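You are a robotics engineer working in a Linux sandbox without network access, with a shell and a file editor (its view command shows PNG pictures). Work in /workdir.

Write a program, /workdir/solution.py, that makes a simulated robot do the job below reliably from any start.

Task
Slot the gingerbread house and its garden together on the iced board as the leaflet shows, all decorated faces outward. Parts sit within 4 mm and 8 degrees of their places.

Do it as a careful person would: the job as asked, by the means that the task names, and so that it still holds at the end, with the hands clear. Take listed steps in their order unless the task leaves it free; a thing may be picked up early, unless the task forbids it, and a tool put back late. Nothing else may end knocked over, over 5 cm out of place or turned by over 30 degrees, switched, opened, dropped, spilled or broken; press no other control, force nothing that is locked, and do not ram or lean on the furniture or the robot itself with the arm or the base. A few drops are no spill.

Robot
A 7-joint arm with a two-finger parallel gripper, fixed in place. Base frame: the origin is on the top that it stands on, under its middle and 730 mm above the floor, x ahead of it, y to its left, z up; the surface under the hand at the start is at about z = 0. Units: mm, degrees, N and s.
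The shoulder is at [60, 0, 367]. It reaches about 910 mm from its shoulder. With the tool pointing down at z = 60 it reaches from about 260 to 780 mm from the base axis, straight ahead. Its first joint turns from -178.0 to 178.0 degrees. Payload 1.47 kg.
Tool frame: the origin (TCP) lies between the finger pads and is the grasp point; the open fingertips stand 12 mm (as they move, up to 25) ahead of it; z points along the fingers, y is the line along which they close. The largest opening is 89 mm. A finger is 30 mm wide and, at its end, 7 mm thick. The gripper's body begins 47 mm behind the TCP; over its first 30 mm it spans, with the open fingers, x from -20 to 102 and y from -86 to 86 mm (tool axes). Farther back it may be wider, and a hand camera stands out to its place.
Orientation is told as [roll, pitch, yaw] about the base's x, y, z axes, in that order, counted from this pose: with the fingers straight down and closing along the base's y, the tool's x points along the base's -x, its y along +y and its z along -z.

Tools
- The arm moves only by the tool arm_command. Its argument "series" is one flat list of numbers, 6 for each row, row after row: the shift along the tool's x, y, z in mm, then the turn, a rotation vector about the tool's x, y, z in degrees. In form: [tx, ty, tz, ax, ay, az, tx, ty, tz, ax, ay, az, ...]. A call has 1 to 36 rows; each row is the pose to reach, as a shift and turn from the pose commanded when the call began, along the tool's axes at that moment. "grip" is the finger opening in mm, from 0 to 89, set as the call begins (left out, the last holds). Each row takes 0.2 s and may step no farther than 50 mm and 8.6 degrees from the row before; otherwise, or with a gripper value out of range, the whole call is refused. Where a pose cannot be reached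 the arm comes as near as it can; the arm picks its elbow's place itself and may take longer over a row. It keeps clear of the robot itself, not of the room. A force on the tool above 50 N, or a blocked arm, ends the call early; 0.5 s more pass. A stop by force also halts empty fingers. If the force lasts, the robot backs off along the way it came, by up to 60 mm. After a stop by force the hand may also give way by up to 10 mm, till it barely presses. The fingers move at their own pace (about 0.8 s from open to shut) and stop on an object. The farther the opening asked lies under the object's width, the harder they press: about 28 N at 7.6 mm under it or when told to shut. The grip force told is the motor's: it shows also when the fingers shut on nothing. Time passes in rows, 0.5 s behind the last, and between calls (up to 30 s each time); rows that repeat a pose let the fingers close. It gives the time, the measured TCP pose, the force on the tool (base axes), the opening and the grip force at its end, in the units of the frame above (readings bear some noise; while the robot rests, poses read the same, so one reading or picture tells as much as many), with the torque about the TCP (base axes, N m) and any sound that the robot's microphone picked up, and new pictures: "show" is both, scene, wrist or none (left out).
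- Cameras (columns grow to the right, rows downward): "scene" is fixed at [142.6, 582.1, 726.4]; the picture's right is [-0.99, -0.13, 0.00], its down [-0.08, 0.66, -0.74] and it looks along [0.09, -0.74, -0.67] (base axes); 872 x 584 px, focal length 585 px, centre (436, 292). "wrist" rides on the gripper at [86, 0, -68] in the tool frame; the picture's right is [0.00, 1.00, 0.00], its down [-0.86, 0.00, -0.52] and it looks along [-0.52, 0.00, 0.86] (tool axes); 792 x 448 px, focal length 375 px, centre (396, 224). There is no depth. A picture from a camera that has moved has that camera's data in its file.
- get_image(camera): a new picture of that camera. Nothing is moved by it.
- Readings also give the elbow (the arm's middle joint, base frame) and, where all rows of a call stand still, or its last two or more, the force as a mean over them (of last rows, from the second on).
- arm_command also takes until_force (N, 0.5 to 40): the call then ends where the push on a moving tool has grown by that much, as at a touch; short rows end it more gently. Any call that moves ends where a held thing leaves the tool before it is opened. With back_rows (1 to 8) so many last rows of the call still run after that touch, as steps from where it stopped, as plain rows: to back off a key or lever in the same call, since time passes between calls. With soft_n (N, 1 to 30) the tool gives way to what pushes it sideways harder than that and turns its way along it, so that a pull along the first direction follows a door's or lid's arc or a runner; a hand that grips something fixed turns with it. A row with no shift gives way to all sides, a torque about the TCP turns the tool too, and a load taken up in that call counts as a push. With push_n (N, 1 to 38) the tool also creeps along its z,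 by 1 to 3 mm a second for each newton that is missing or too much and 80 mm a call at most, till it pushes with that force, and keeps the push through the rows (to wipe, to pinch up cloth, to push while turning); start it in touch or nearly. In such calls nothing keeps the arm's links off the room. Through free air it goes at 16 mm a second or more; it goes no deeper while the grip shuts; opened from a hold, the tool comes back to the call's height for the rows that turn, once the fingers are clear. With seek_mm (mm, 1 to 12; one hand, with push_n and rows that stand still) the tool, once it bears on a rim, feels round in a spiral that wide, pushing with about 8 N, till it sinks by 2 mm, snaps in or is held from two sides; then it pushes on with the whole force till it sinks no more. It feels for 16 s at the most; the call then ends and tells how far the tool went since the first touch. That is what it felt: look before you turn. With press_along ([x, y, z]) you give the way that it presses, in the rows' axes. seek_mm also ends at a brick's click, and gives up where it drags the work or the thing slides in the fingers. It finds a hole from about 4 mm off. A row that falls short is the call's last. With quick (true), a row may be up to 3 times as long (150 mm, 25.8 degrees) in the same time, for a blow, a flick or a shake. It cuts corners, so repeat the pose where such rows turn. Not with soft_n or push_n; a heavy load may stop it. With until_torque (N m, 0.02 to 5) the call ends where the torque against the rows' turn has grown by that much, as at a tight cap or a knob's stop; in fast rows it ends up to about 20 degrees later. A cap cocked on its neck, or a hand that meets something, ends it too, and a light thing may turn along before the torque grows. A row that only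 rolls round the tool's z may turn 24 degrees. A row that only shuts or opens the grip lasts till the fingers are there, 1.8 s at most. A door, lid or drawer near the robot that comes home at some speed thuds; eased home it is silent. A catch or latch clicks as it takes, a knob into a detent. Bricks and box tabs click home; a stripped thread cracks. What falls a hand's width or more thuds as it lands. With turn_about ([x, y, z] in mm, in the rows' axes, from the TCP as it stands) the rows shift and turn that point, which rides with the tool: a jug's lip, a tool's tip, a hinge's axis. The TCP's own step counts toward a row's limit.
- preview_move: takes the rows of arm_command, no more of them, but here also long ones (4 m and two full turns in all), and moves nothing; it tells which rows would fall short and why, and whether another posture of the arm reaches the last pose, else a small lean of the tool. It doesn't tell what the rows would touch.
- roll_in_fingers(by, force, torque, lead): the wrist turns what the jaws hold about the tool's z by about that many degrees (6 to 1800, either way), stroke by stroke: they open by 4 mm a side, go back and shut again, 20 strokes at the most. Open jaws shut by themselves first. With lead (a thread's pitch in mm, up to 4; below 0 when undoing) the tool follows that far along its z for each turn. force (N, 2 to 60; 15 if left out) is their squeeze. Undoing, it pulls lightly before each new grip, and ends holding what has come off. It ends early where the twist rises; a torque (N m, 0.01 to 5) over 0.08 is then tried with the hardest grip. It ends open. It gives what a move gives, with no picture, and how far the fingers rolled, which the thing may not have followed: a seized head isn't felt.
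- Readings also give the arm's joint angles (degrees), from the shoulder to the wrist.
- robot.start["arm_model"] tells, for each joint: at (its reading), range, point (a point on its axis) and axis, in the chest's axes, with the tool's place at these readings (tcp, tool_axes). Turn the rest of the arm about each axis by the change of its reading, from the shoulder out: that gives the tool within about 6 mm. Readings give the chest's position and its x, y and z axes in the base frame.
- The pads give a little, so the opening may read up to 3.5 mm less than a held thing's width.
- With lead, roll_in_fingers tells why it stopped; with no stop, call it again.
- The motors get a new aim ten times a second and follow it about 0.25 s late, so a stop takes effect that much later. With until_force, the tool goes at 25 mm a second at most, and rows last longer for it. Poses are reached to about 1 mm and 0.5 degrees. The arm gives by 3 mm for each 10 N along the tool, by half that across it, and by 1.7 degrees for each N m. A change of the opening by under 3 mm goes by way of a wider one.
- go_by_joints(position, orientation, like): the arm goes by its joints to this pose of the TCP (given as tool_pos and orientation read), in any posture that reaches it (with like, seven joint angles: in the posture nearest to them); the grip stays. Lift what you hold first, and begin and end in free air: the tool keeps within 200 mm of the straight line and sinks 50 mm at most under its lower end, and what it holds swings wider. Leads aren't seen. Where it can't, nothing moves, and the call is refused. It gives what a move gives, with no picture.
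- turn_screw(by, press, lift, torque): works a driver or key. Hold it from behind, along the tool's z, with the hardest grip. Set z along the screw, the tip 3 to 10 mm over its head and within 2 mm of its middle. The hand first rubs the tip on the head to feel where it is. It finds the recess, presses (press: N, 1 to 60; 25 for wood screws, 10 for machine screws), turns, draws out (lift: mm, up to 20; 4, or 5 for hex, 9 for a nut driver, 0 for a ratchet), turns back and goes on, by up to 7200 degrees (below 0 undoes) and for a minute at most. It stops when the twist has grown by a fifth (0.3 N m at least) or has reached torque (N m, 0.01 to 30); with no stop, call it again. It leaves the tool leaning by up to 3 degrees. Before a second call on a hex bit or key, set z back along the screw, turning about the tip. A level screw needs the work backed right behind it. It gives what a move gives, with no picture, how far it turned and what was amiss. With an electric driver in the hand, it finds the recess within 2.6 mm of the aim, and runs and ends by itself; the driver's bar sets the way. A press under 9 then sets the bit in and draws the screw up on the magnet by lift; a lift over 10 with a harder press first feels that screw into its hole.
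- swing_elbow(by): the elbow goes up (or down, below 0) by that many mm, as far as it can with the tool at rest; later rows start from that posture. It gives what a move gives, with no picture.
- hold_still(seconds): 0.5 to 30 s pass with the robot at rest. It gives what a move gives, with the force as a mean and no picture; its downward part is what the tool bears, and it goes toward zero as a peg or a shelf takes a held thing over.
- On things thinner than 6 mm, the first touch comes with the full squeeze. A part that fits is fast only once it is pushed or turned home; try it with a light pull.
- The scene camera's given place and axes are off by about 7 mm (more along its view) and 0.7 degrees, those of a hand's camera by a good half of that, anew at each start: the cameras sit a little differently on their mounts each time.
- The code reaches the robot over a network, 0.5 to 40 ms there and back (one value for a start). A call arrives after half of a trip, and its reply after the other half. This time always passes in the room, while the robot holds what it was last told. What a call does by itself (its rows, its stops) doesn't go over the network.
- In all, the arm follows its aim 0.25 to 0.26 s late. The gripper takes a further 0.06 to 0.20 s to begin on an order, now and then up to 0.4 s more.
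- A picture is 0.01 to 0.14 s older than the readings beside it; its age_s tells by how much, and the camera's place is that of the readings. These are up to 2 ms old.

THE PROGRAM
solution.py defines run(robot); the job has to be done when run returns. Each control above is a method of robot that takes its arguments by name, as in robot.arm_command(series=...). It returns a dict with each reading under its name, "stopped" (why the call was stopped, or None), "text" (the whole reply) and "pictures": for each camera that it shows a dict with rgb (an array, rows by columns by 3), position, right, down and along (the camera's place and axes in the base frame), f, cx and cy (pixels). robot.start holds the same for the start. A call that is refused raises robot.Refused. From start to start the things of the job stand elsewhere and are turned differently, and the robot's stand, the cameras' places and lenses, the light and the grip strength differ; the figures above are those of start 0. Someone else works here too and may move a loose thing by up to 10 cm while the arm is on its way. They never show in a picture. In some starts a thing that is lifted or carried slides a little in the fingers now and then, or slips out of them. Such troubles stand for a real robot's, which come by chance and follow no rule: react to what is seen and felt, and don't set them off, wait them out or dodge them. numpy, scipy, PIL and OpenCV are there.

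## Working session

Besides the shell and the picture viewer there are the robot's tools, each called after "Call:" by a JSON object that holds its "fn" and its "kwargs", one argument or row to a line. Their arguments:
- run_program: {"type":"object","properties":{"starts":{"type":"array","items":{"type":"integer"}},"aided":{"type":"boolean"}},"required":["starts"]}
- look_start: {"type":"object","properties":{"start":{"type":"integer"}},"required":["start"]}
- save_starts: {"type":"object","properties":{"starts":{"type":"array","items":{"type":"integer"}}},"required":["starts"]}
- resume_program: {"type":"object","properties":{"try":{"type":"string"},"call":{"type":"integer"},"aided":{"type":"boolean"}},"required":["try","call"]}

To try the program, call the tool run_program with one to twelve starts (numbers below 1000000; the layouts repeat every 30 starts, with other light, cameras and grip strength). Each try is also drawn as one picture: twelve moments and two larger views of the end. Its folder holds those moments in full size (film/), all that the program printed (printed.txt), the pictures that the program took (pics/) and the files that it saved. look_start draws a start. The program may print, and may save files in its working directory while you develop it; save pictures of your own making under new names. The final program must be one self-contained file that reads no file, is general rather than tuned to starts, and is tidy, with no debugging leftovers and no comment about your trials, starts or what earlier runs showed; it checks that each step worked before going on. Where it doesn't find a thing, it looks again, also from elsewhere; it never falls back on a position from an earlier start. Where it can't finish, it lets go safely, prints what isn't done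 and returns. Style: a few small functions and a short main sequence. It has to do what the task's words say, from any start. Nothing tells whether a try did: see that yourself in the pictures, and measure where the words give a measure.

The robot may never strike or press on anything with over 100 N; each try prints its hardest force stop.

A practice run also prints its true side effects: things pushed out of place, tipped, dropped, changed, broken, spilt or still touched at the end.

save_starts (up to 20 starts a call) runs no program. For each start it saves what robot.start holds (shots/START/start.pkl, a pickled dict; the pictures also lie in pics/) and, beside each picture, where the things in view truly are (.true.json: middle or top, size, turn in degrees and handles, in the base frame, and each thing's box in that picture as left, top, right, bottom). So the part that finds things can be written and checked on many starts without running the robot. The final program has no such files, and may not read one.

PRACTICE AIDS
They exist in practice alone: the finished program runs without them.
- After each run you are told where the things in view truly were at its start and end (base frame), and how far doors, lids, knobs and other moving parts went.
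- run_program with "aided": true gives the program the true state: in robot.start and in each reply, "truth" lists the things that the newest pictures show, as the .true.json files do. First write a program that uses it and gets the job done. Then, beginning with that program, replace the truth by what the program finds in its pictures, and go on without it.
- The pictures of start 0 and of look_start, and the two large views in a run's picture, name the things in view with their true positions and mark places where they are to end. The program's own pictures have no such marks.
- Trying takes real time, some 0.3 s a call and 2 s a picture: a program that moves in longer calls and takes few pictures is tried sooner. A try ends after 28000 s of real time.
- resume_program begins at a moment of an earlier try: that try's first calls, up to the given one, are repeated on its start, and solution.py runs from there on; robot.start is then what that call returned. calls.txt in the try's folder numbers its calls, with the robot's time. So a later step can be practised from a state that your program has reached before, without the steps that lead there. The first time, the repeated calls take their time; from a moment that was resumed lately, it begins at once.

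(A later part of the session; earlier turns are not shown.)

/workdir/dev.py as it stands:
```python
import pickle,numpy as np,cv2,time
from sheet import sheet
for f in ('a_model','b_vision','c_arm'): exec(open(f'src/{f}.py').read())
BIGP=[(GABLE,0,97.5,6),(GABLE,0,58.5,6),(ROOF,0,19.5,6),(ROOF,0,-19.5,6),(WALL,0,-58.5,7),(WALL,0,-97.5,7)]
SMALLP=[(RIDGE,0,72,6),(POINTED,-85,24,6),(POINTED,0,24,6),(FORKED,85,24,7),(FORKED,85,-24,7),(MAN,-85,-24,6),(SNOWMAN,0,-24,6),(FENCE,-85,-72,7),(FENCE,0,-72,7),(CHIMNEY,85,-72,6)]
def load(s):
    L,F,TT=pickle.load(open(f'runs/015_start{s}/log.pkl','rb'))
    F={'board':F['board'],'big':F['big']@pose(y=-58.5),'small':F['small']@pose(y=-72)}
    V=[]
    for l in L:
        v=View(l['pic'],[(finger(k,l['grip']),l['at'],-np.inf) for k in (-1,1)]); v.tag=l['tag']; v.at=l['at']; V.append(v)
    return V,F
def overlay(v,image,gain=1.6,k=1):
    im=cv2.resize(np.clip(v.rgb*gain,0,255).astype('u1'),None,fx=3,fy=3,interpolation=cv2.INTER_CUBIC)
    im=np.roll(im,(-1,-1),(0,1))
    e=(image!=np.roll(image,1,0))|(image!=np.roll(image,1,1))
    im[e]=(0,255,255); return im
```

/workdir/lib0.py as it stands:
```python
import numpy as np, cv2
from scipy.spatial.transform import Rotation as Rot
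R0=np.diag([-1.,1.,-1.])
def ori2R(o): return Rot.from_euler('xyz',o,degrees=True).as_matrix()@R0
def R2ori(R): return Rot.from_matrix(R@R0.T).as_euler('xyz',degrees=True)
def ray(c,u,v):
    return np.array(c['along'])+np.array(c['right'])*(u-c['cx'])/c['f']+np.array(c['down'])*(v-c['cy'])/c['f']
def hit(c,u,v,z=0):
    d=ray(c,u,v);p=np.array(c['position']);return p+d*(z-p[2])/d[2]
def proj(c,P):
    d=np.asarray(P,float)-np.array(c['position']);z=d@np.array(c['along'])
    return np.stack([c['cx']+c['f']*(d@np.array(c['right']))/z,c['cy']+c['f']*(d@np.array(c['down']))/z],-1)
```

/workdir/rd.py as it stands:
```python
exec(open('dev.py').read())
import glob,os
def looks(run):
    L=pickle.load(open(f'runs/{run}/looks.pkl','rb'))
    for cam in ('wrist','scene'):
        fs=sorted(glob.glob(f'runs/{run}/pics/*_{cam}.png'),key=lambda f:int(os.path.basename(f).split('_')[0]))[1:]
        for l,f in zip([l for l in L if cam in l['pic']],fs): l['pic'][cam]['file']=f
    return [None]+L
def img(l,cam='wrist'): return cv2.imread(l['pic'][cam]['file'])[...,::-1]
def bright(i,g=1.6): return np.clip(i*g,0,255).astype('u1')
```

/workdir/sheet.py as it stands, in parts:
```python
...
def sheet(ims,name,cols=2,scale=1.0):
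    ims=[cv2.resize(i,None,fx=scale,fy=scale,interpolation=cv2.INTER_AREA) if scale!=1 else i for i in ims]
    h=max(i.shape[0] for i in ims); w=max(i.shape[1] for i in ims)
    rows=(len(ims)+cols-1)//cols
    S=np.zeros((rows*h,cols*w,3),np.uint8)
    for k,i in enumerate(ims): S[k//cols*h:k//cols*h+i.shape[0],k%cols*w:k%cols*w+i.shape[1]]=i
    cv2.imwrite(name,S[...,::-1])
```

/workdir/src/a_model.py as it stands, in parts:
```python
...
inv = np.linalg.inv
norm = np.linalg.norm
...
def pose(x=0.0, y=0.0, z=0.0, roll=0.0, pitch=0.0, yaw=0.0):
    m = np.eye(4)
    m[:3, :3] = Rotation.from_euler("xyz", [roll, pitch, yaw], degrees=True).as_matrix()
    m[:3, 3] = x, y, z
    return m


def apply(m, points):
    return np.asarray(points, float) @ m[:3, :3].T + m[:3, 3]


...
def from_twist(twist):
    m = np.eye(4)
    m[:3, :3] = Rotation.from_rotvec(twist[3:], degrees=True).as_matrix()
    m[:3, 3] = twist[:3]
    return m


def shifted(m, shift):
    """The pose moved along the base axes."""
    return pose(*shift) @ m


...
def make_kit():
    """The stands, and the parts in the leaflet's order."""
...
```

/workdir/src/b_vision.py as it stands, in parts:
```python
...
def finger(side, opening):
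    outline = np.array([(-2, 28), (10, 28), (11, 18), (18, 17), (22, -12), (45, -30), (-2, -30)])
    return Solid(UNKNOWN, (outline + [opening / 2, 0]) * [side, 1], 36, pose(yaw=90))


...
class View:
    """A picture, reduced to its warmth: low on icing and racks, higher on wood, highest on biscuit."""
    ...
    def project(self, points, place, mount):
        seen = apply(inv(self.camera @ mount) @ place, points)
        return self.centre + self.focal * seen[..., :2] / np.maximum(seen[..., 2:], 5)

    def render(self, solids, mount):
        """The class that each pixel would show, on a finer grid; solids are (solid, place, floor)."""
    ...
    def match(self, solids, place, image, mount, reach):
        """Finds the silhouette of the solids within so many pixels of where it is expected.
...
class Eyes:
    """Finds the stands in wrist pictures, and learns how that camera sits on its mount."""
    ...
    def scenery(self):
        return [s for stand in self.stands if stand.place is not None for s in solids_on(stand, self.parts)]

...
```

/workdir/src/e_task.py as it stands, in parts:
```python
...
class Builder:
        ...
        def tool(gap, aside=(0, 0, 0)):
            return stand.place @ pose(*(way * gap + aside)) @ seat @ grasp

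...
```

View /workdir/v/m.png

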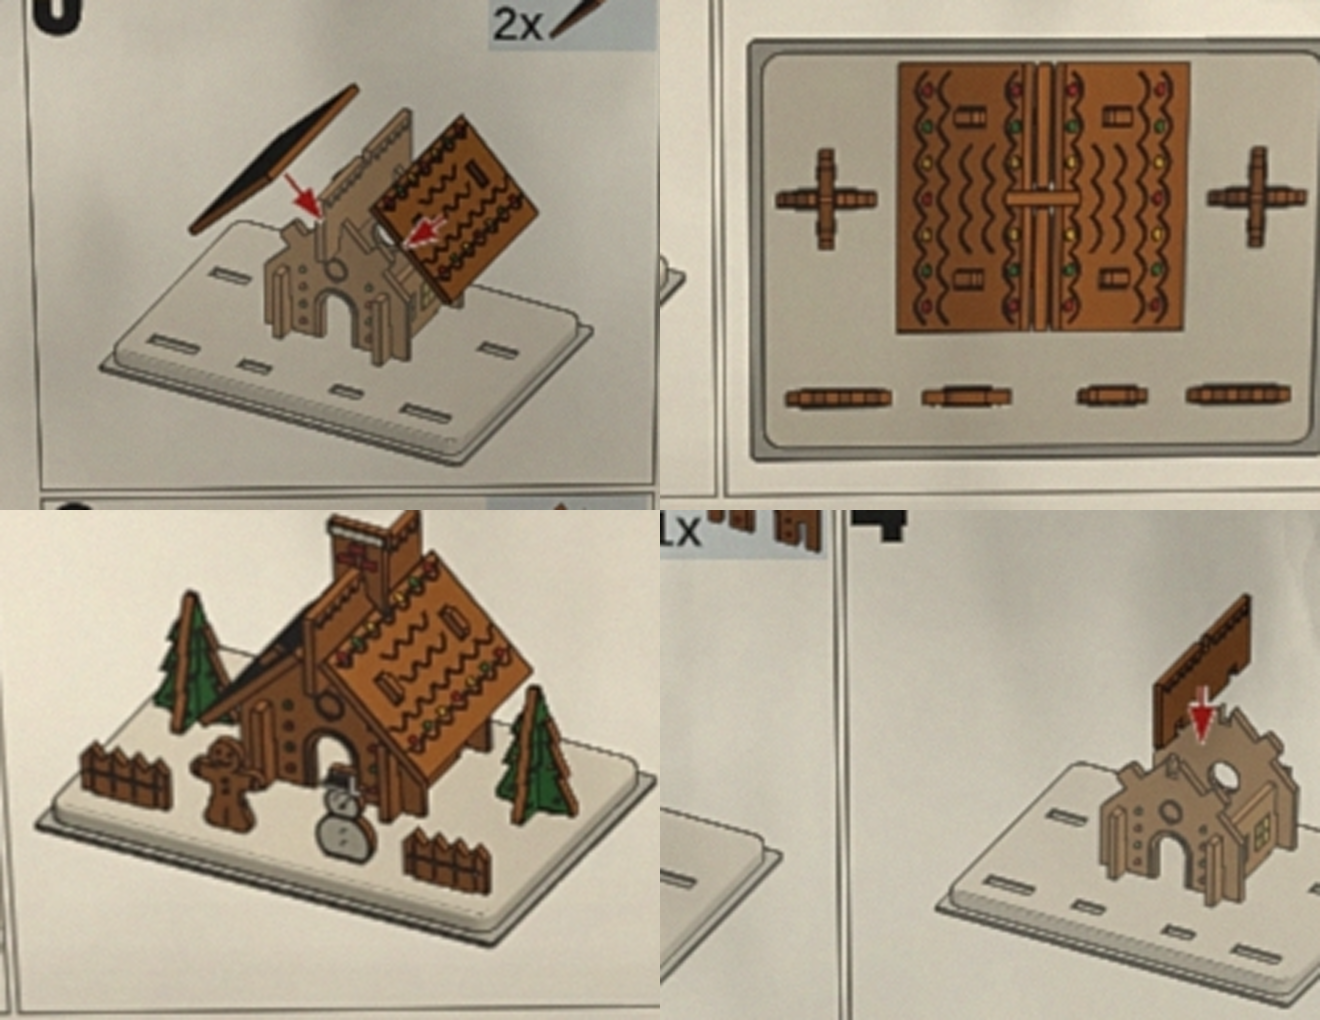

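```bash
cd /workdir; grep -l -i "preview\|fall short\|posture" runs/*/printed.txt runs/*/calls.txt 2>/dev/null | head; grep -h -i "short\|posture" runs/00[4-7]*/printed.txt | cut -c1-400 | sort | uniq -c | sort -rn | head -12; cat kin.py | head -40; head -12 runs/019_start19/calls.txt | cut -c1-200
```

```text
runs/005_start0/printed.txt
runs/014_start17/printed.txt
runs/005_start0/calls.txt
runs/006_start0/calls.txt
runs/013_start17/calls.txt
runs/014_start17/calls.txt
      1 out of reach, approached as far as the arm can: row 5 (row 5: joint 2, 4 at its end (1 is at the shoulder); short by 20.0 mm and 6.0 degrees)
      1 out of reach, approached as far as the arm can: row 4 (row 4: joint 4 at its end (1 is at the shoulder); short by 19.0 mm and 0.0 degrees)
      1 SHORT clock: 35.3
      1 SHORT clock: 31.6
      1 SHORT clock: 14.1
      1 90 220 {'stopped': None, 'text': "would fall short: row 13 (row 13: the arm would meet the robot's body; short by 17.0 mm and 5.0 degrees; no clear posture reaches the last pose from here; it does with the tool turned by [-11.0, 11.0, 0.0] degrees about the base axes)", 'would fall short': "row 13 (row 13: the arm would meet the robot's body; short by 17.0 mm and 5.0 degrees; no clear posture reac
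      1 90 110 {'stopped': None, 'text': "would fall short: row 8, 10, 11, 12, 13 (row 8: the arm would meet the robot's body; short by 19.0 mm and 7.0 degrees; no clear posture reaches the last pose from here)", 'would fall short': "row 8, 10, 11, 12, 13 (row 8: the arm would meet the robot's body; short by 19.0 mm and 7.0 degrees; no clear posture reaches the last pose from here)", 'pictures': {}}
      1 90 0 {'stopped': None, 'text': "would fall short: row 7, 8, 9, 10, 11, 12, 13 (row 7: the arm would meet the robot's body; short by 5.0 mm and 2.0 degrees; no clear posture reaches the last pose from here)", 'would fall short': "row 7, 8, 9, 10, 11, 12, 13 (row 7: the arm would meet the robot's body; short by 5.0 mm and 2.0 degrees; no clear posture reaches the last pose from here)", 'pictures': {
      1 90 -110 {'stopped': None, 'text': "would fall short: row 9, 10, 11, 12, 13 (row 9: the arm would meet the robot's body; short by 18.0 mm and 6.0 degrees; no clear posture reaches the last pose from here)", 'would fall short': "row 9, 10, 11, 12, 13 (row 9: the arm would meet the robot's body; short by 18.0 mm and 6.0 degrees; no clear posture reaches the last pose from here)", 'pictures': {}}
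      1 180 110 {'stopped': None, 'text': "would fall short: row 5, 6, 7, 8 (row 5: the arm would meet the robot's body; short by 14.0 mm and 0.0 degrees; another posture of the arm reaches the last pose)", 'would fall short': "row 5, 6, 7, 8 (row 5: the arm would meet the robot's body; short by 14.0 mm and 0.0 degrees; another posture of the arm reaches the last pose)", 'pictures': {}}
      1 180 0 {'stopped': None, 'text': "would fall short: row 4, 5, 6, 7 (row 4: the arm would meet the robot's body; short by 7.0 mm and 0.0 degrees; no clear posture reaches the last pose from here; it does with the tool turned by [-21.0, 21.0, 0.0] degrees about the base axes)", 'would fall short': "row 4, 5, 6, 7 (row 4: the arm would meet the robot's body; short by 7.0 mm and 0.0 degrees; no clear p
      1 180 -110 {'stopped': None, 'text': "would fall short: row 6, 7, 8 (row 6: the arm would meet the robot's body; short by 32.0 mm and 0.0 degrees; another posture of the arm reaches the last pose)", 'would fall short': "row 6, 7, 8 (row 6: the arm would meet the robot's body; short by 32.0 mm and 0.0 degrees; another posture of the arm reaches the last pose)", 'pictures': {}}
import numpy as np, pickle
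from scipy.spatial.transform import Rotation as Rot
from lib0 import *
def rotm(a,t):
    K=np.array([[0,-a[2],a[1]],[a[2],0,-a[0]],[-a[1],a[0],0]]);return np.eye(3)+np.sin(t)*K+(1-np.cos(t))*K@K
class Kin:
    def __init__(s,start):
        m=start['arm_model'];s.at=np.array(m['at']);s.lim=np.array(m['range']);c=np.array(start['chest position'])
        s.pt=np.array(m['point'])+c;s.ax=np.array(m['axis']);s.ax/=np.linalg.norm(s.ax,axis=1)[:,None];s.tcp=np.array(m['tcp'])+c;s.R=np.array(m['tool_axes']).T
    def fk(s,q):
        R=np.eye(3);t=np.zeros(3);P=[];A=[]
        for i in range(7):
            P.append(R@s.pt[i]+t);A.append(R@s.ax[i])
            r=rotm(s.ax[i],np.radians(q[i]-s.at[i]));t=t+R@(s.pt[i]-r@s.pt[i]);R=R@r
        return R@s.tcp+t,R@s.R,np.array(P),np.array(A)
    def ik(s,p,R,q0,n=100):
        q=np.array(q0,float)
        for _ in range(n):
            pp,RR,P,A=s.fk(q);e=np.r_[p-pp,200*Rot.from_matrix(R@RR.T).as_rotvec()]
            if np.linalg.norm(e)<.05: break
            J=np.vstack([np.cross(A,pp-P).T,200*A.T]);dq=np.degrees(J.T@np.linalg.solve(J@J.T+100*np.eye(6),e))
            q=np.clip(q+dq*min(1,15/abs(dq).max()),s.lim[:,0]+1,s.lim[:,1]-1)
        return q,np.linalg.norm(e)
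if __name__=='__main__':
    k=Kin(pickle.load(open('shots/0/start.pkl','rb')))
    np.set_printoptions(precision=1,suppress=True,linewidth=150)
    for q in ([0,0,0,0,0,0,0],[0,0,0,90,0,0,0],[0,0,0,181,0,0,0],[2.4,-77.3,-92.1,180.8,-93.0,67.5,3.4],[95.0,-17.4,-42.7,117.1,-12.1,76.1,146.7]):
        p,R,P,A=k.fk(q);print(q,p,R2ori(R),'elbow',P[3],'wrist',P[4])
    for r in (115,150,250,400,500):
      for z in (80,200,320):
        q,e=k.ik(np.array([60+r,0,z]),ori2R([0,0,90]),[-30,-20,30,150,-160,-30,-90]);print(r,z,q,round(e,2),k.fk(q)[2][3:5].ravel())
1 1.8 s arm_command
2 3.4 s arm_command
3 4.7 s arm_command
4 6.6 s arm_command
5 7.4 s arm_command
6 11.7 s go_by_joints
7 12.4 s arm_command
8 14.2 s go_by_joints
9 15.0 s arm_command
10 16.7 s go_by_joints
11 17.4 s arm_command
12 30.6 s arm_command
```

```bash
cd /workdir; cut -c1-260 runs/014_start17/printed.txt | head -40; grep -c preview runs/014_start17/calls.txt; grep preview runs/014_start17/calls.txt | head -3;  grep preview runs/014_start17/calls.txt | tail -1; ls runs/014_start17
```

```text
260 90  | z62 l0 - | z85 l0 - | z110 l0 - | z62 l20 - | z62 l-20 177 | z90 l20 - | z90 l-20 -
260 270  | z62 l0 - | z85 l0 - | z110 l0 - | z62 l20 - | z62 l-20 - | z90 l20 - | z90 l-20 -
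230 90  | z62 l0 162 | z85 l0 153 | z110 l0 153 | z62 l20 148 | z62 l-20 198 | z90 l20 154 | z90 l-20 162
230 270  | z62 l0 162 | z85 l0 157 | z110 l0 153 | z62 l20 152 | z62 l-20 198 | z90 l20 154 | z90 l-20 161
200 90  | z62 l0 197 | z85 l0 162 | z110 l0 161 | z62 l20 198 | z62 l-20 199 | z90 l20 161 | z90 l-20 162
200 270  | z62 l0 196 | z85 l0 162 | z110 l0 160 | z62 l20 197 | z62 l-20 198 | z90 l20 160 | z90 l-20 162
100 90  | z62 l0 196 | z85 l0 192* | z110 l0 203 | z62 l20 198 | z62 l-20 198 | z90 l20 160 | z90 l-20 214*
100 270  | z62 l0 196 | z85 l0 191* | z110 l0 203 | z62 l20 198 | z62 l-20 198 | z90 l20 161 | z90 l-20 216
50 90  | z62 l0 196 | z85 l0 217* | z110 l0 232 | z62 l20 198 | z62 l-20 200 | z90 l20 191 | z90 l-20 221*
50 270  | z62 l0 196 | z85 l0 217* | z110 l0 231* | z62 l20 198 | z62 l-20 203 | z90 l20 170 | z90 l-20 221*
25 90  | z62 l0 196 | z85 l0 223* | z110 l0 236 | z62 l20 198 | z62 l-20 203 | z90 l20 195 | z90 l-20 216*
25 270  | z62 l0 196 | z85 l0 223* | z110 l0 236 | z62 l20 198 | z62 l-20 204 | z90 l20 195 | z90 l-20 217*
0 90  | z62 l0 199 | z85 l0 225* | z110 l0 238 | z62 l20 200 | z62 l-20 198 | z90 l20 208 | z90 l-20 205*
0 270  | z62 l0 199 | z85 l0 225* | z110 l0 236 | z62 l20 199 | z62 l-20 199 | z90 l20 208 | z90 l-20 205*
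-50 90  | z62 l0 196 | z85 l0 218* | z110 l0 231 | z62 l20 198 | z62 l-20 198 | z90 l20 223 | z90 l-20 169
-50 270  | z62 l0 196 | z85 l0 218* | z110 l0 231* | z62 l20 198 | z62 l-20 199 | z90 l20 224 | z90 l-20 172
-100 90  | z62 l0 196 | z85 l0 192* | z110 l0 207 | z62 l20 199 | z62 l-20 198 | z90 l20 210* | z90 l-20 161
-100 270  | z62 l0 196 | z85 l0 193* | z110 l0 203 | z62 l20 198 | z62 l-20 198 | z90 l20 211 | z90 l-20 161
-130 90  | z62 l0 196 | z85 l0 163* | z110 l0 180* | z62 l20 198 | z62 l-20 167 | z90 l20 177 | z90 l-20 161
-130 270  | z62 l0 196 | z85 l0 162* | z110 l0 179 | z62 l20 198 | z62 l-20 169 | z90 l20 161 | z90 l-20 160
-150 90  | z62 l0 - | z85 l0 130* | z110 l0 156 | z62 l20 198 | z62 l-20 - | z90 l20 155 | z90 l-20 154
-150 270  | z62 l0 140 | z85 l0 129* | z110 l0 155 | z62 l20 197 | z62 l-20 - | z90 l20 156 | z90 l-20 154
would fall short: row 25, 26, 27, 28, 29, 30, 31, 32, 33, 34, 35, 36 (row 25: the arm would meet the robot's body; short by 6.0 mm and 0.0 degrees; no clear posture reaches the last pose from here; it does with the tool turned by [-11.0, 10.0, 4.0] degrees abo
154
4 8.3 s preview_move
5 8.3 s preview_move
6 8.3 s preview_move
178 96.8 s preview_move
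calls.txt
film
film.png
pics
printed.txt
solution.py
```

```bash
cd /workdir; grep -l roll_in runs/*/calls.txt; cut -c1-120 runs/016_start19/log.txt | grep -n "room\|carried\|lifted\|placed"; python3 - <<'E'
exec(open('rd.py').read())
L=looks('016_start19')
ids=[i for i in range(1,len(L)) if L[i]['load'] is not None]
print(ids)
sel=[ids[k] for k in (2,8,11,14)]+ids[-2:]
sheet([bright(img(L[i])) for i in sel],'v/m.png',cols=2,scale=0.8)
E
```

```text
3:  56.1 #9 left wall room 15 lean -0.00
7:  80.0 #11   lifted 7.90 2.20 None
10:  89.7 #13   carried 7.90 2.90
13: 103.5 #14   placed 0.95
14: 103.5 #14 right wall room 9.00 lean -0.00
21: 130.2 #16   lifted 8.00 4.40 None
24: 140.0 #18   carried 8.00 4.40
27: 150.9 #19   placed 0.98
28: 150.9 #19 window gable room 15 lean -0.00
35: 177.3 #21   lifted 8.00 4.80 None
38: 189.3 #23   carried 8.00 4.40
41: 210.2 #24   placed 0.96
42: 210.2 #24 door gable room 15 lean -0.00
49: 239.3 #26   lifted 8.00 5.00 None
52: 245.7 #28   carried 8.00 4.90
55: 266.7 #29   placed 1.00
56: 266.7 #29 ridge room 15 lean 20.00
71: 310.9 #31   lifted 7.90 4.60 None
74: 319.2 #33   carried 7.90 4.30
77: 334.9 #34   placed 0.58
78: 334.9 #34 right roof room 4.36 lean 27.00
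89: 371.2 #36   lifted 7.80 4.50 None
93: 381.3 #38   carried 6.30 0.10
96: 398.4 #39   placed 0.09
97: 398.4 #39 left roof room 11.10 lean -10.00
101: 421.4 #41   lifted 7.90 3.50 None
104: 434.5 #43   carried 7.90 3.30
107: 448.7 #44   placed 0.77
108: 448.7 #44 left roof room 2.53 lean 27.00
114: 477.3 #46   lifted 7.90 4.50 None
117: 487.3 #48   carried 8.30 5.20
[11, 12, 13, 16, 17, 18, 21, 22, 23, 26, 27, 28, 31, 32, 33, 36, 37, 38, 41, 42, 43, 46, 47, 48, 49]
```

View /workdir/v/m.png

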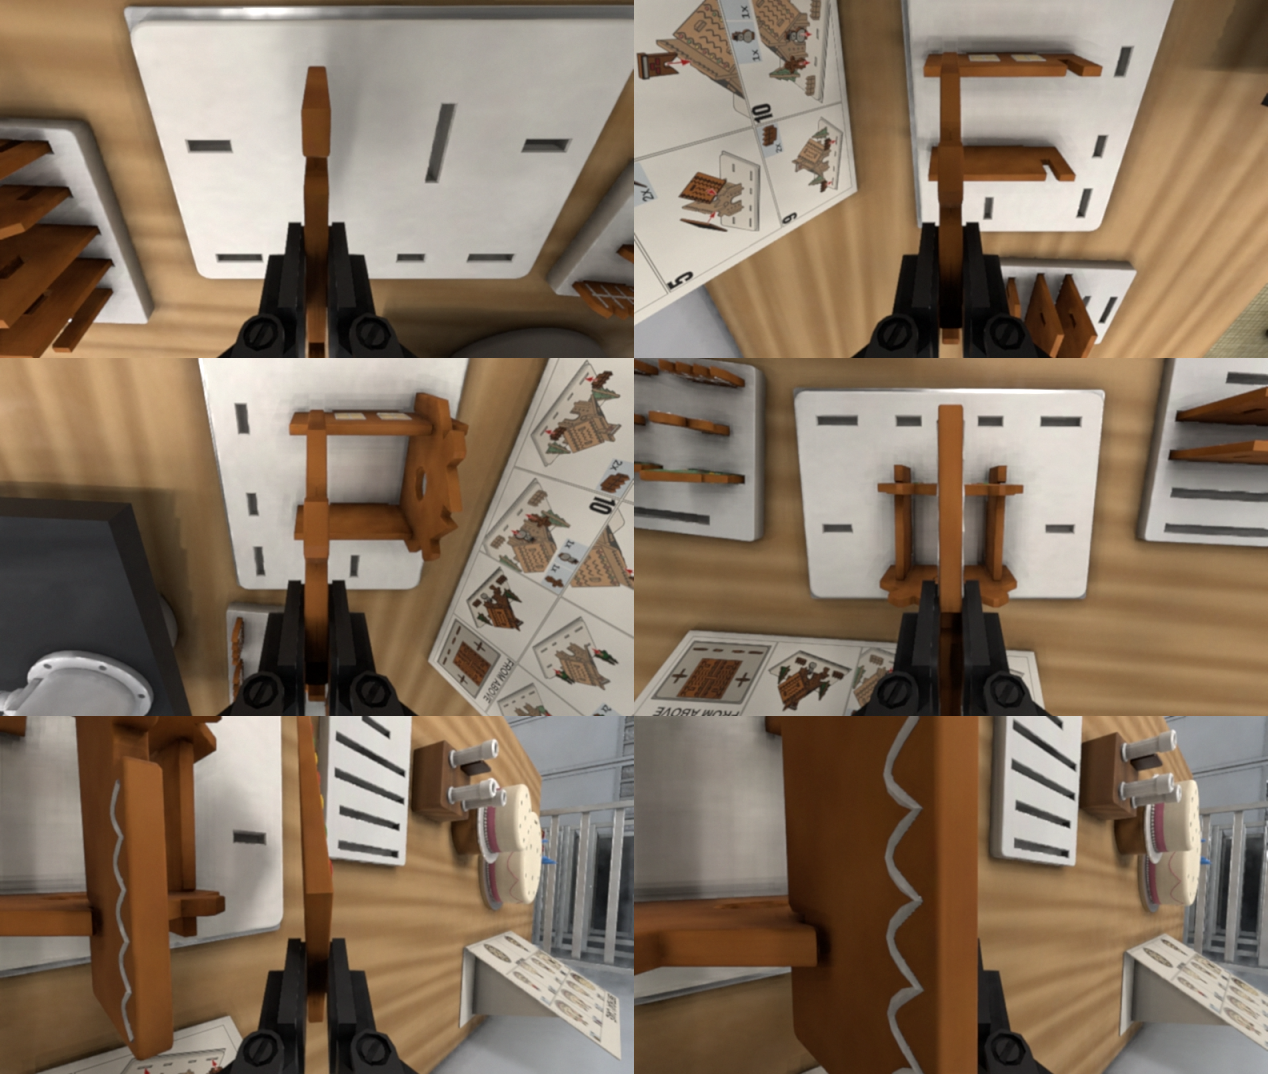

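```bash
cd /workdir; python3 - <<'E'
exec(open('rd.py').read())
L=looks('016_start19')
sheet([bright(img(L[i])) for i in (25,29,34,35,40,44)],'v/m.png',cols=2,scale=0.8)
E
```

```text
(no output)
```

View /workdir/v/m.png

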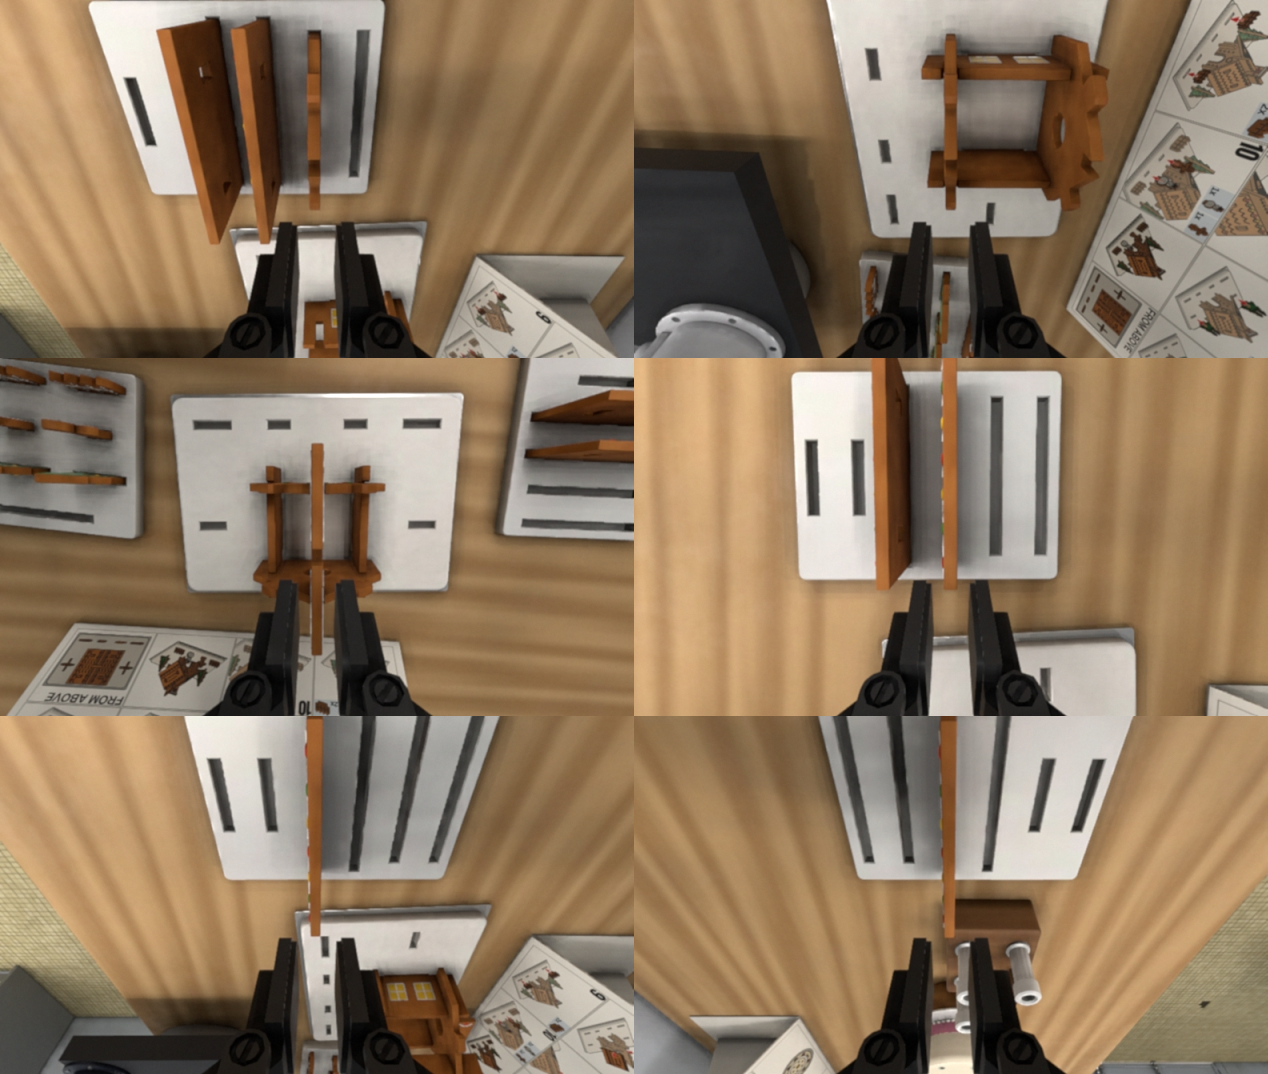

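```bash
cd /workdir; cp -r src src_old; cat > t16.py <<'E'
exec(open('rd.py').read())
np.set_printoptions(precision=2,suppress=True,linewidth=200)
def restore(l):
    stands,parts=make_kit()
    for s,p in zip(stands,l['places']): s.place=p
    held=None
    for p,(k,seat) in zip(parts,l['parts']):
        p.stand=None if k is None else stands[k]; p.seat=seat
        if k is None: held=p
    parts[4].seat=shifted(parts[4].seat,[0,0,-2]) if parts[4].seat[2,3]==109 else parts[4].seat
    e=Eyes(stands,parts); e.mount=l['mount']; e.wood=l['wood']
    v=View(dict(l['pic']['wrist'],rgb=img(l)),[(finger(k,l['grip']),l['at'],-np.inf) for k in (-1,1)])
    return e,v,held
def fit_held(self,view,solid,tool,hold,reaches=(8,4,2.5)):
    step=np.zeros(6); pad=pose(z=15)
    def place(x): return tool@pad@from_twist(x)@inv(pad)@hold
    for reach in reaches:
        solids=[(solid,place(step),-np.inf)]
        points,normals,found,count=view.match(solids,place(step),view.render(self.scenery()+solids,self.mount),self.mount,reach)
        def misses(x): return np.r_[((view.project(points,place(x),self.mount)-found)*normals).sum(axis=1),x*[.05,.3,.05,.5,.05,.5]]
        r=least_squares(misses,step,loss='cauchy',f_scale=reach/5,max_nfev=15); step=r.x
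    return step,place(step),(abs(r.fun[:-6])<0.7).sum()/max(count,1),count,np.sqrt(np.diag(inv(r.jac.T@r.jac)))*.3
if __name__=='__main__':
  for run in ('016_start19','016_start26','016_start13'):
    L=looks(run)
    for i in range(1,len(L)):
        l=L[i]
        if l['load'] is None: continue
        e,v,p=restore(l)
        st,pl,sh,n,sd=fit_held(e,v,p.solid,l['at'],l['load'])
        tr=[t for t in l['truth'] or [] if norm(np.array(t['centre'])-apply(pl,[0,0,p.height/2]))<25]
        print(run[4:],i,p.name[:12],st,'%.2f'%sh,n,sd[[0,2,4]],(np.array(tr[0]['centre'])-apply(l['at']@l['load'],[0,0,p.height/2]))@l['at'][:3,:3] if tr else '')
E
python3 t16.py
```

```text
start19 11 left wall [-2.07 -0.03  5.22 -0.2   1.57  0.06] 0.96 79 [0.16 0.44 0.28] 
start19 12 left wall [-2.14  0.4   5.49 -0.24  1.5   0.01] 0.97 79 [0.15 0.4  0.25] 
start19 13 left wall [-2.38  0.6   5.1  -0.18  1.28  0.07] 0.97 79 [0.15 0.38 0.25] 
start19 16 right wall [-2.35 -0.11  4.82 -0.15  1.45  0.03] 0.95 77 [0.15 0.47 0.27] 
start19 17 right wall [-2.04 -0.42  4.64 -0.18  1.24  0.15] 0.96 77 [0.13 0.4  0.26] 
start19 18 right wall [-1.25 -0.39  4.59 -0.15  1.18  0.07] 0.97 79 [0.13 0.38 0.23] 
start19 21 window gable [-1.61 -0.27  3.27 -0.14 -0.79 -0.36] 0.94 93 [0.31 0.52 0.3 ] 
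start19 22 window gable [-0.75  0.4   3.09 -0.05 -1.08 -0.33] 0.96 79 [0.29 0.46 0.29] 
start19 23 window gable [-2.05  0.24  5.75  0.28  0.61  0.08] 0.78 41 [0.52 0.66 0.31] 
start19 26 door gable [-0.66 -0.55  2.2  -0.33 -1.07 -0.06] 0.93 95 [0.31 0.49 0.29] 
start19 27 door gable [ 0.98 -0.28  0.2  -0.34 -2.43 -0.12] 0.99 74 [0.19 0.21 0.19] 
start19 28 door gable [ 1.17 -0.43  1.73 -0.32 -0.6  -0.06] 0.83 46 [0.17 0.12 0.1 ] 
start19 31 ridge [-1.83 -0.38  3.72 -0.    2.02 -0.25] 0.96 47 [0.26 1.26 1.36] 
start19 32 ridge [-2.2  -0.45 11.3   0.01  9.23 -0.15] 0.95 37 [0.08 1.98 2.01] 
start19 33 ridge [-2.16 -0.55  9.16  0.03  7.62 -0.19] 0.95 41 [0.11 1.57 1.66] 
start19 36 right roof [  0.18  -0.78  -5.43   0.38 -40.24   0.06] 0.72 109 [2.32 8.08 0.38] 
start19 37 right roof [ 0.  0.  0.  0. -0.  0.] 0.00 34 [6. 6. 6.] 
start19 38 right roof [-0.07  0.26  0.89  0.28 -5.15 -0.35] 0.14 35 [5.69 5.97 6.18] 
start19 41 left roof [-2.01 -0.29  1.12 -0.14 -0.46  0.04] 0.91 108 [0.09 0.31 0.14] 
start19 42 left roof [-1.58  0.22  1.2  -0.69 -0.41  0.01] 0.91 108 [0.09 0.3  0.14] 
start19 43 left roof [-1.76  0.05  1.39 -0.69 -0.53  0.04] 0.92 108 [0.09 0.28 0.15] 
start19 46 left roof [  0.38  -0.09  -0.31   0.01 -35.08  -0.05] 0.74 84 [2.44 5.5  0.51] 
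start19 47 left roof [-1.17  0.91 21.99  0.57  5.69 -1.33] 0.51 47 [6.1  4.3  5.27] 
start19 48 left roof [-0.87  0.83 17.16  0.49  5.6  -1.79] 0.57 42 [6.03 6.52 8.16] 
start19 49 left roof [0. 0. 0. 0. 0. 0.] 0.00 0 [6. 6. 6.] 
start26 11 left wall [-1.18 -0.4   4.03 -0.09  0.39  0.07] 0.98 57 [0.12 0.29 0.44] 
start26 12 left wall [-0.71 -0.69  3.25 -0.01 -0.29 -0.02] 0.93 57 [0.28 0.51 0.46] 
start26 13 left wall [-1.32 -0.56  4.41  0.01  0.42  0.01] 0.98 60 [0.12 0.29 0.42] 
start26 16 right wall [-1.3  -0.11  1.73 -0.48 -0.12  0.4 ] 0.95 79 [0.09 0.43 0.23] 
start26 17 right wall [-0.51 -0.25  3.56 -0.12  1.06  0.34] 0.91 81 [0.09 0.35 0.16] 
start26 18 right wall [-0.18 -0.    2.48 -0.28  0.17  0.37] 0.95 82 [0.09 0.4  0.22] 
start26 21 window gable [-1.94 -0.65  4.98 -0.64  0.8  -0.43] 0.94 90 [0.25 0.42 0.21] 
start26 22 window gable [ 0.45 -0.83  2.46 -0.37 -1.19 -0.16] 1.00 58 [0.15 0.12 0.15] 
start26 23 window gable [ 0.02 -0.66  3.03 -0.44 -0.59 -0.03] 0.94 63 [0.4  0.65 0.34] 
start26 26 door gable [-0.28  0.54  2.47 -0.47 -1.09 -0.59] 0.91 95 [0.17 0.12 0.14] 
start26 27 door gable [ 1.    0.49  0.58 -0.68 -3.02 -0.42] 0.98 57 [0.15 0.1  0.16] 
start26 28 door gable [-1.23  0.46  4.96 -0.3   0.38 -0.3 ] 0.83 52 [0.44 0.62 0.26] 
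start26 29 door gable [-1.64  0.47  0.11  0.4   0.34 -0.36] 0.85 74 [0.43 0.1  0.39] 
start13 11 left wall [-1.49 -0.58  3.28 -0.19  1.14 -0.3 ] 0.94 83 [0.11 0.4  0.2 ] 
start13 12 left wall [-1.59  0.24  3.49 -0.15  1.08 -0.17] 0.95 84 [0.1  0.37 0.15] 
start13 13 left wall [-1.18 -0.09  0.99 -0.35 -0.08 -0.14] 0.93 85 [0.1  0.48 0.25] 
start13 16 right wall [-1.21 -0.44  2.09  0.4   0.09  0.41] 0.88 95 [0.09 0.45 0.23] 
start13 17 right wall [-1.57 -0.09  2.32  0.35  0.05  0.49] 0.92 92 [0.09 0.44 0.23] 
start13 18 right wall [-1.2  -0.48  1.27  0.34 -0.17  0.48] 0.89 91 [0.09 0.46 0.24] 
start13 21 window gable [-0.39 -0.86  1.54 -0.31  0.12 -0.07] 0.89 44 [1.   0.17 1.16] 
start13 22 window gable [ 0.55 -0.48  2.38 -0.2  -0.45  0.24] 0.93 59 [0.43 0.15 0.49] 
start13 23 window gable [ 1.23  0.02  2.31 -0.23 -1.16  0.28] 0.90 59 [0.53 0.1  0.59] 
start13 26 door gable [ 1.83 -0.58 -0.55 -0.68 -3.09  0.18] 0.82 56 [0.33 0.14 0.43] 
start13 27 door gable [-1.72 -0.77  2.65 -0.53  1.04  0.25] 0.98 41 [0.5  0.67 0.61] 
start13 28 door gable [ 2.08 -0.76 -0.26 -0.6  -3.32  0.12] 0.91 46 [0.32 0.14 0.42] 
start13 31 ridge [-0.96 -0.85 -0.72 -0.11 -0.45  0.01] 0.91 46 [0.39 1.39 1.51] 
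start13 32 ridge [-1.39 -1.27  3.08 -0.23  2.35  0.07] 0.81 42 [0.32 1.59 1.69] 
start13 33 ridge [-0.72 -1.33  1.04  0.89  0.26  0.55] 0.71 95 [0.13 0.58 0.51] 
start13 36 right roof [  4.95  -0.65  -4.11   0.11 -26.96  -0.47] 0.64 56 [0.96 0.31 0.85] 
start13 37 right roof [-8.16 -0.13 14.95  0.15 12.57 -0.65] 0.28 25 [10.11 23.11 23.54] 
start13 38 right roof [ 27.57  -0.25 -14.65   0.7  -33.38  -1.11] 0.22 45 [0.28 1.07 1.13] 
start13 39 right roof [0. 0. 0. 0. 0. 0.] 0.00 0 [6. 6. 6.] 
```

```bash
cd /workdir; cat > t17.py <<'E'
exec(open('t16.py').read().split("if __name__")[0])
for run in ('016_start19','016_start26','016_start13'):
    L=looks(run)
    for i in [i for i in range(1,35) if i<len(L) and L[i]['load'] is not None][::2]:
        l=L[i]; o=''
        for g in (1,2.2):
            e,v,p=restore(l); v.rgb=255*(v.rgb/255)**g
            st,pl,sh,n,sd=fit_held(e,v,p.solid,l['at'],l['load'])
            o+=' %s %.2f |'%(st[[0,2,4]],sh)
        print(run[4:],i,p.name[:12],o)
L=looks('016_start19'); ims=[]
for i in (13,27,32,42):
    e,v,p=restore(L[i]); im=overlay(v,v.render(e.scenery()+[(p.solid,L[i]['at']@L[i]['load'],-np.inf)],e.mount)); ims.append(im[100:1000,1040:1340])
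sheet(ims,'v/m.png',cols=4)
E
python3 t17.py
```

```text
start19 11 left wall  [-2.07  5.22  1.57] 0.96 | [-1.42  3.57  1.21] 0.97 |
start19 13 left wall  [-2.38  5.1   1.28] 0.97 | [-1.78  3.33  1.04] 0.97 |
start19 17 right wall  [-2.04  4.64  1.24] 0.96 | [-1.51  3.43  0.99] 0.97 |
start19 21 window gable  [-1.61  3.27 -0.79] 0.94 | [-0.78  2.17 -0.79] 0.91 |
start19 23 window gable  [-2.05  5.75  0.61] 0.78 | [ 0.03  2.39 -0.42] 0.78 |
start19 27 door gable  [ 0.98  0.2  -2.43] 0.99 | [ 1.47 -0.35 -2.25] 0.97 |
start19 31 ridge  [-1.83  3.72  2.02] 0.96 | [-1.62  2.24  2.49] 0.98 |
start19 33 ridge  [-2.16  9.16  7.62] 0.95 | [-2.    9.87  9.87] 0.90 |
start26 11 left wall  [-1.18  4.03  0.39] 0.98 | [-0.97  3.05  0.23] 0.97 |
start26 13 left wall  [-1.32  4.41  0.42] 0.98 | [-1.03  3.09  0.38] 0.95 |
start26 17 right wall  [-0.51  3.56  1.06] 0.91 | [-0.24  2.7   0.99] 0.90 |
start26 21 window gable  [-1.94  4.98  0.8 ] 0.94 | [-1.44  4.31  0.58] 0.91 |
start26 23 window gable  [ 0.02  3.03 -0.59] 0.94 | [ 0.68  1.75 -0.82] 0.90 |
start26 27 door gable  [ 1.    0.58 -3.02] 0.98 | [ 1.06  0.28 -2.68] 0.98 |
start26 29 door gable  [-1.64  0.11  0.34] 0.85 | [-1.22 -0.1   0.26] 0.83 |
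start13 11 left wall  [-1.49  3.28  1.14] 0.94 | [-1.24  2.59  1.02] 0.93 |
start13 13 left wall  [-1.18  0.99 -0.08] 0.93 | [-1.02  1.59  0.74] 0.88 |
start13 17 right wall  [-1.57  2.32  0.05] 0.92 | [-1.34  1.85  0.16] 0.92 |
start13 21 window gable  [-0.39  1.54  0.12] 0.89 | [ 2.96  1.74 -3.54] 0.91 |
start13 23 window gable  [ 1.23  2.31 -1.16] 0.90 | [0.19 2.16 0.15] 0.93 |
start13 27 door gable  [-1.72  2.65  1.04] 0.98 | [-1.35  1.53  0.93] 1.00 |
start13 31 ridge  [-0.96 -0.72 -0.45] 0.91 | [-0.71 -2.1  -1.04] 0.87 |
start13 33 ridge  [-0.72  1.04  0.26] 0.71 | [-1.23  3.25  2.99] 0.66 |
```

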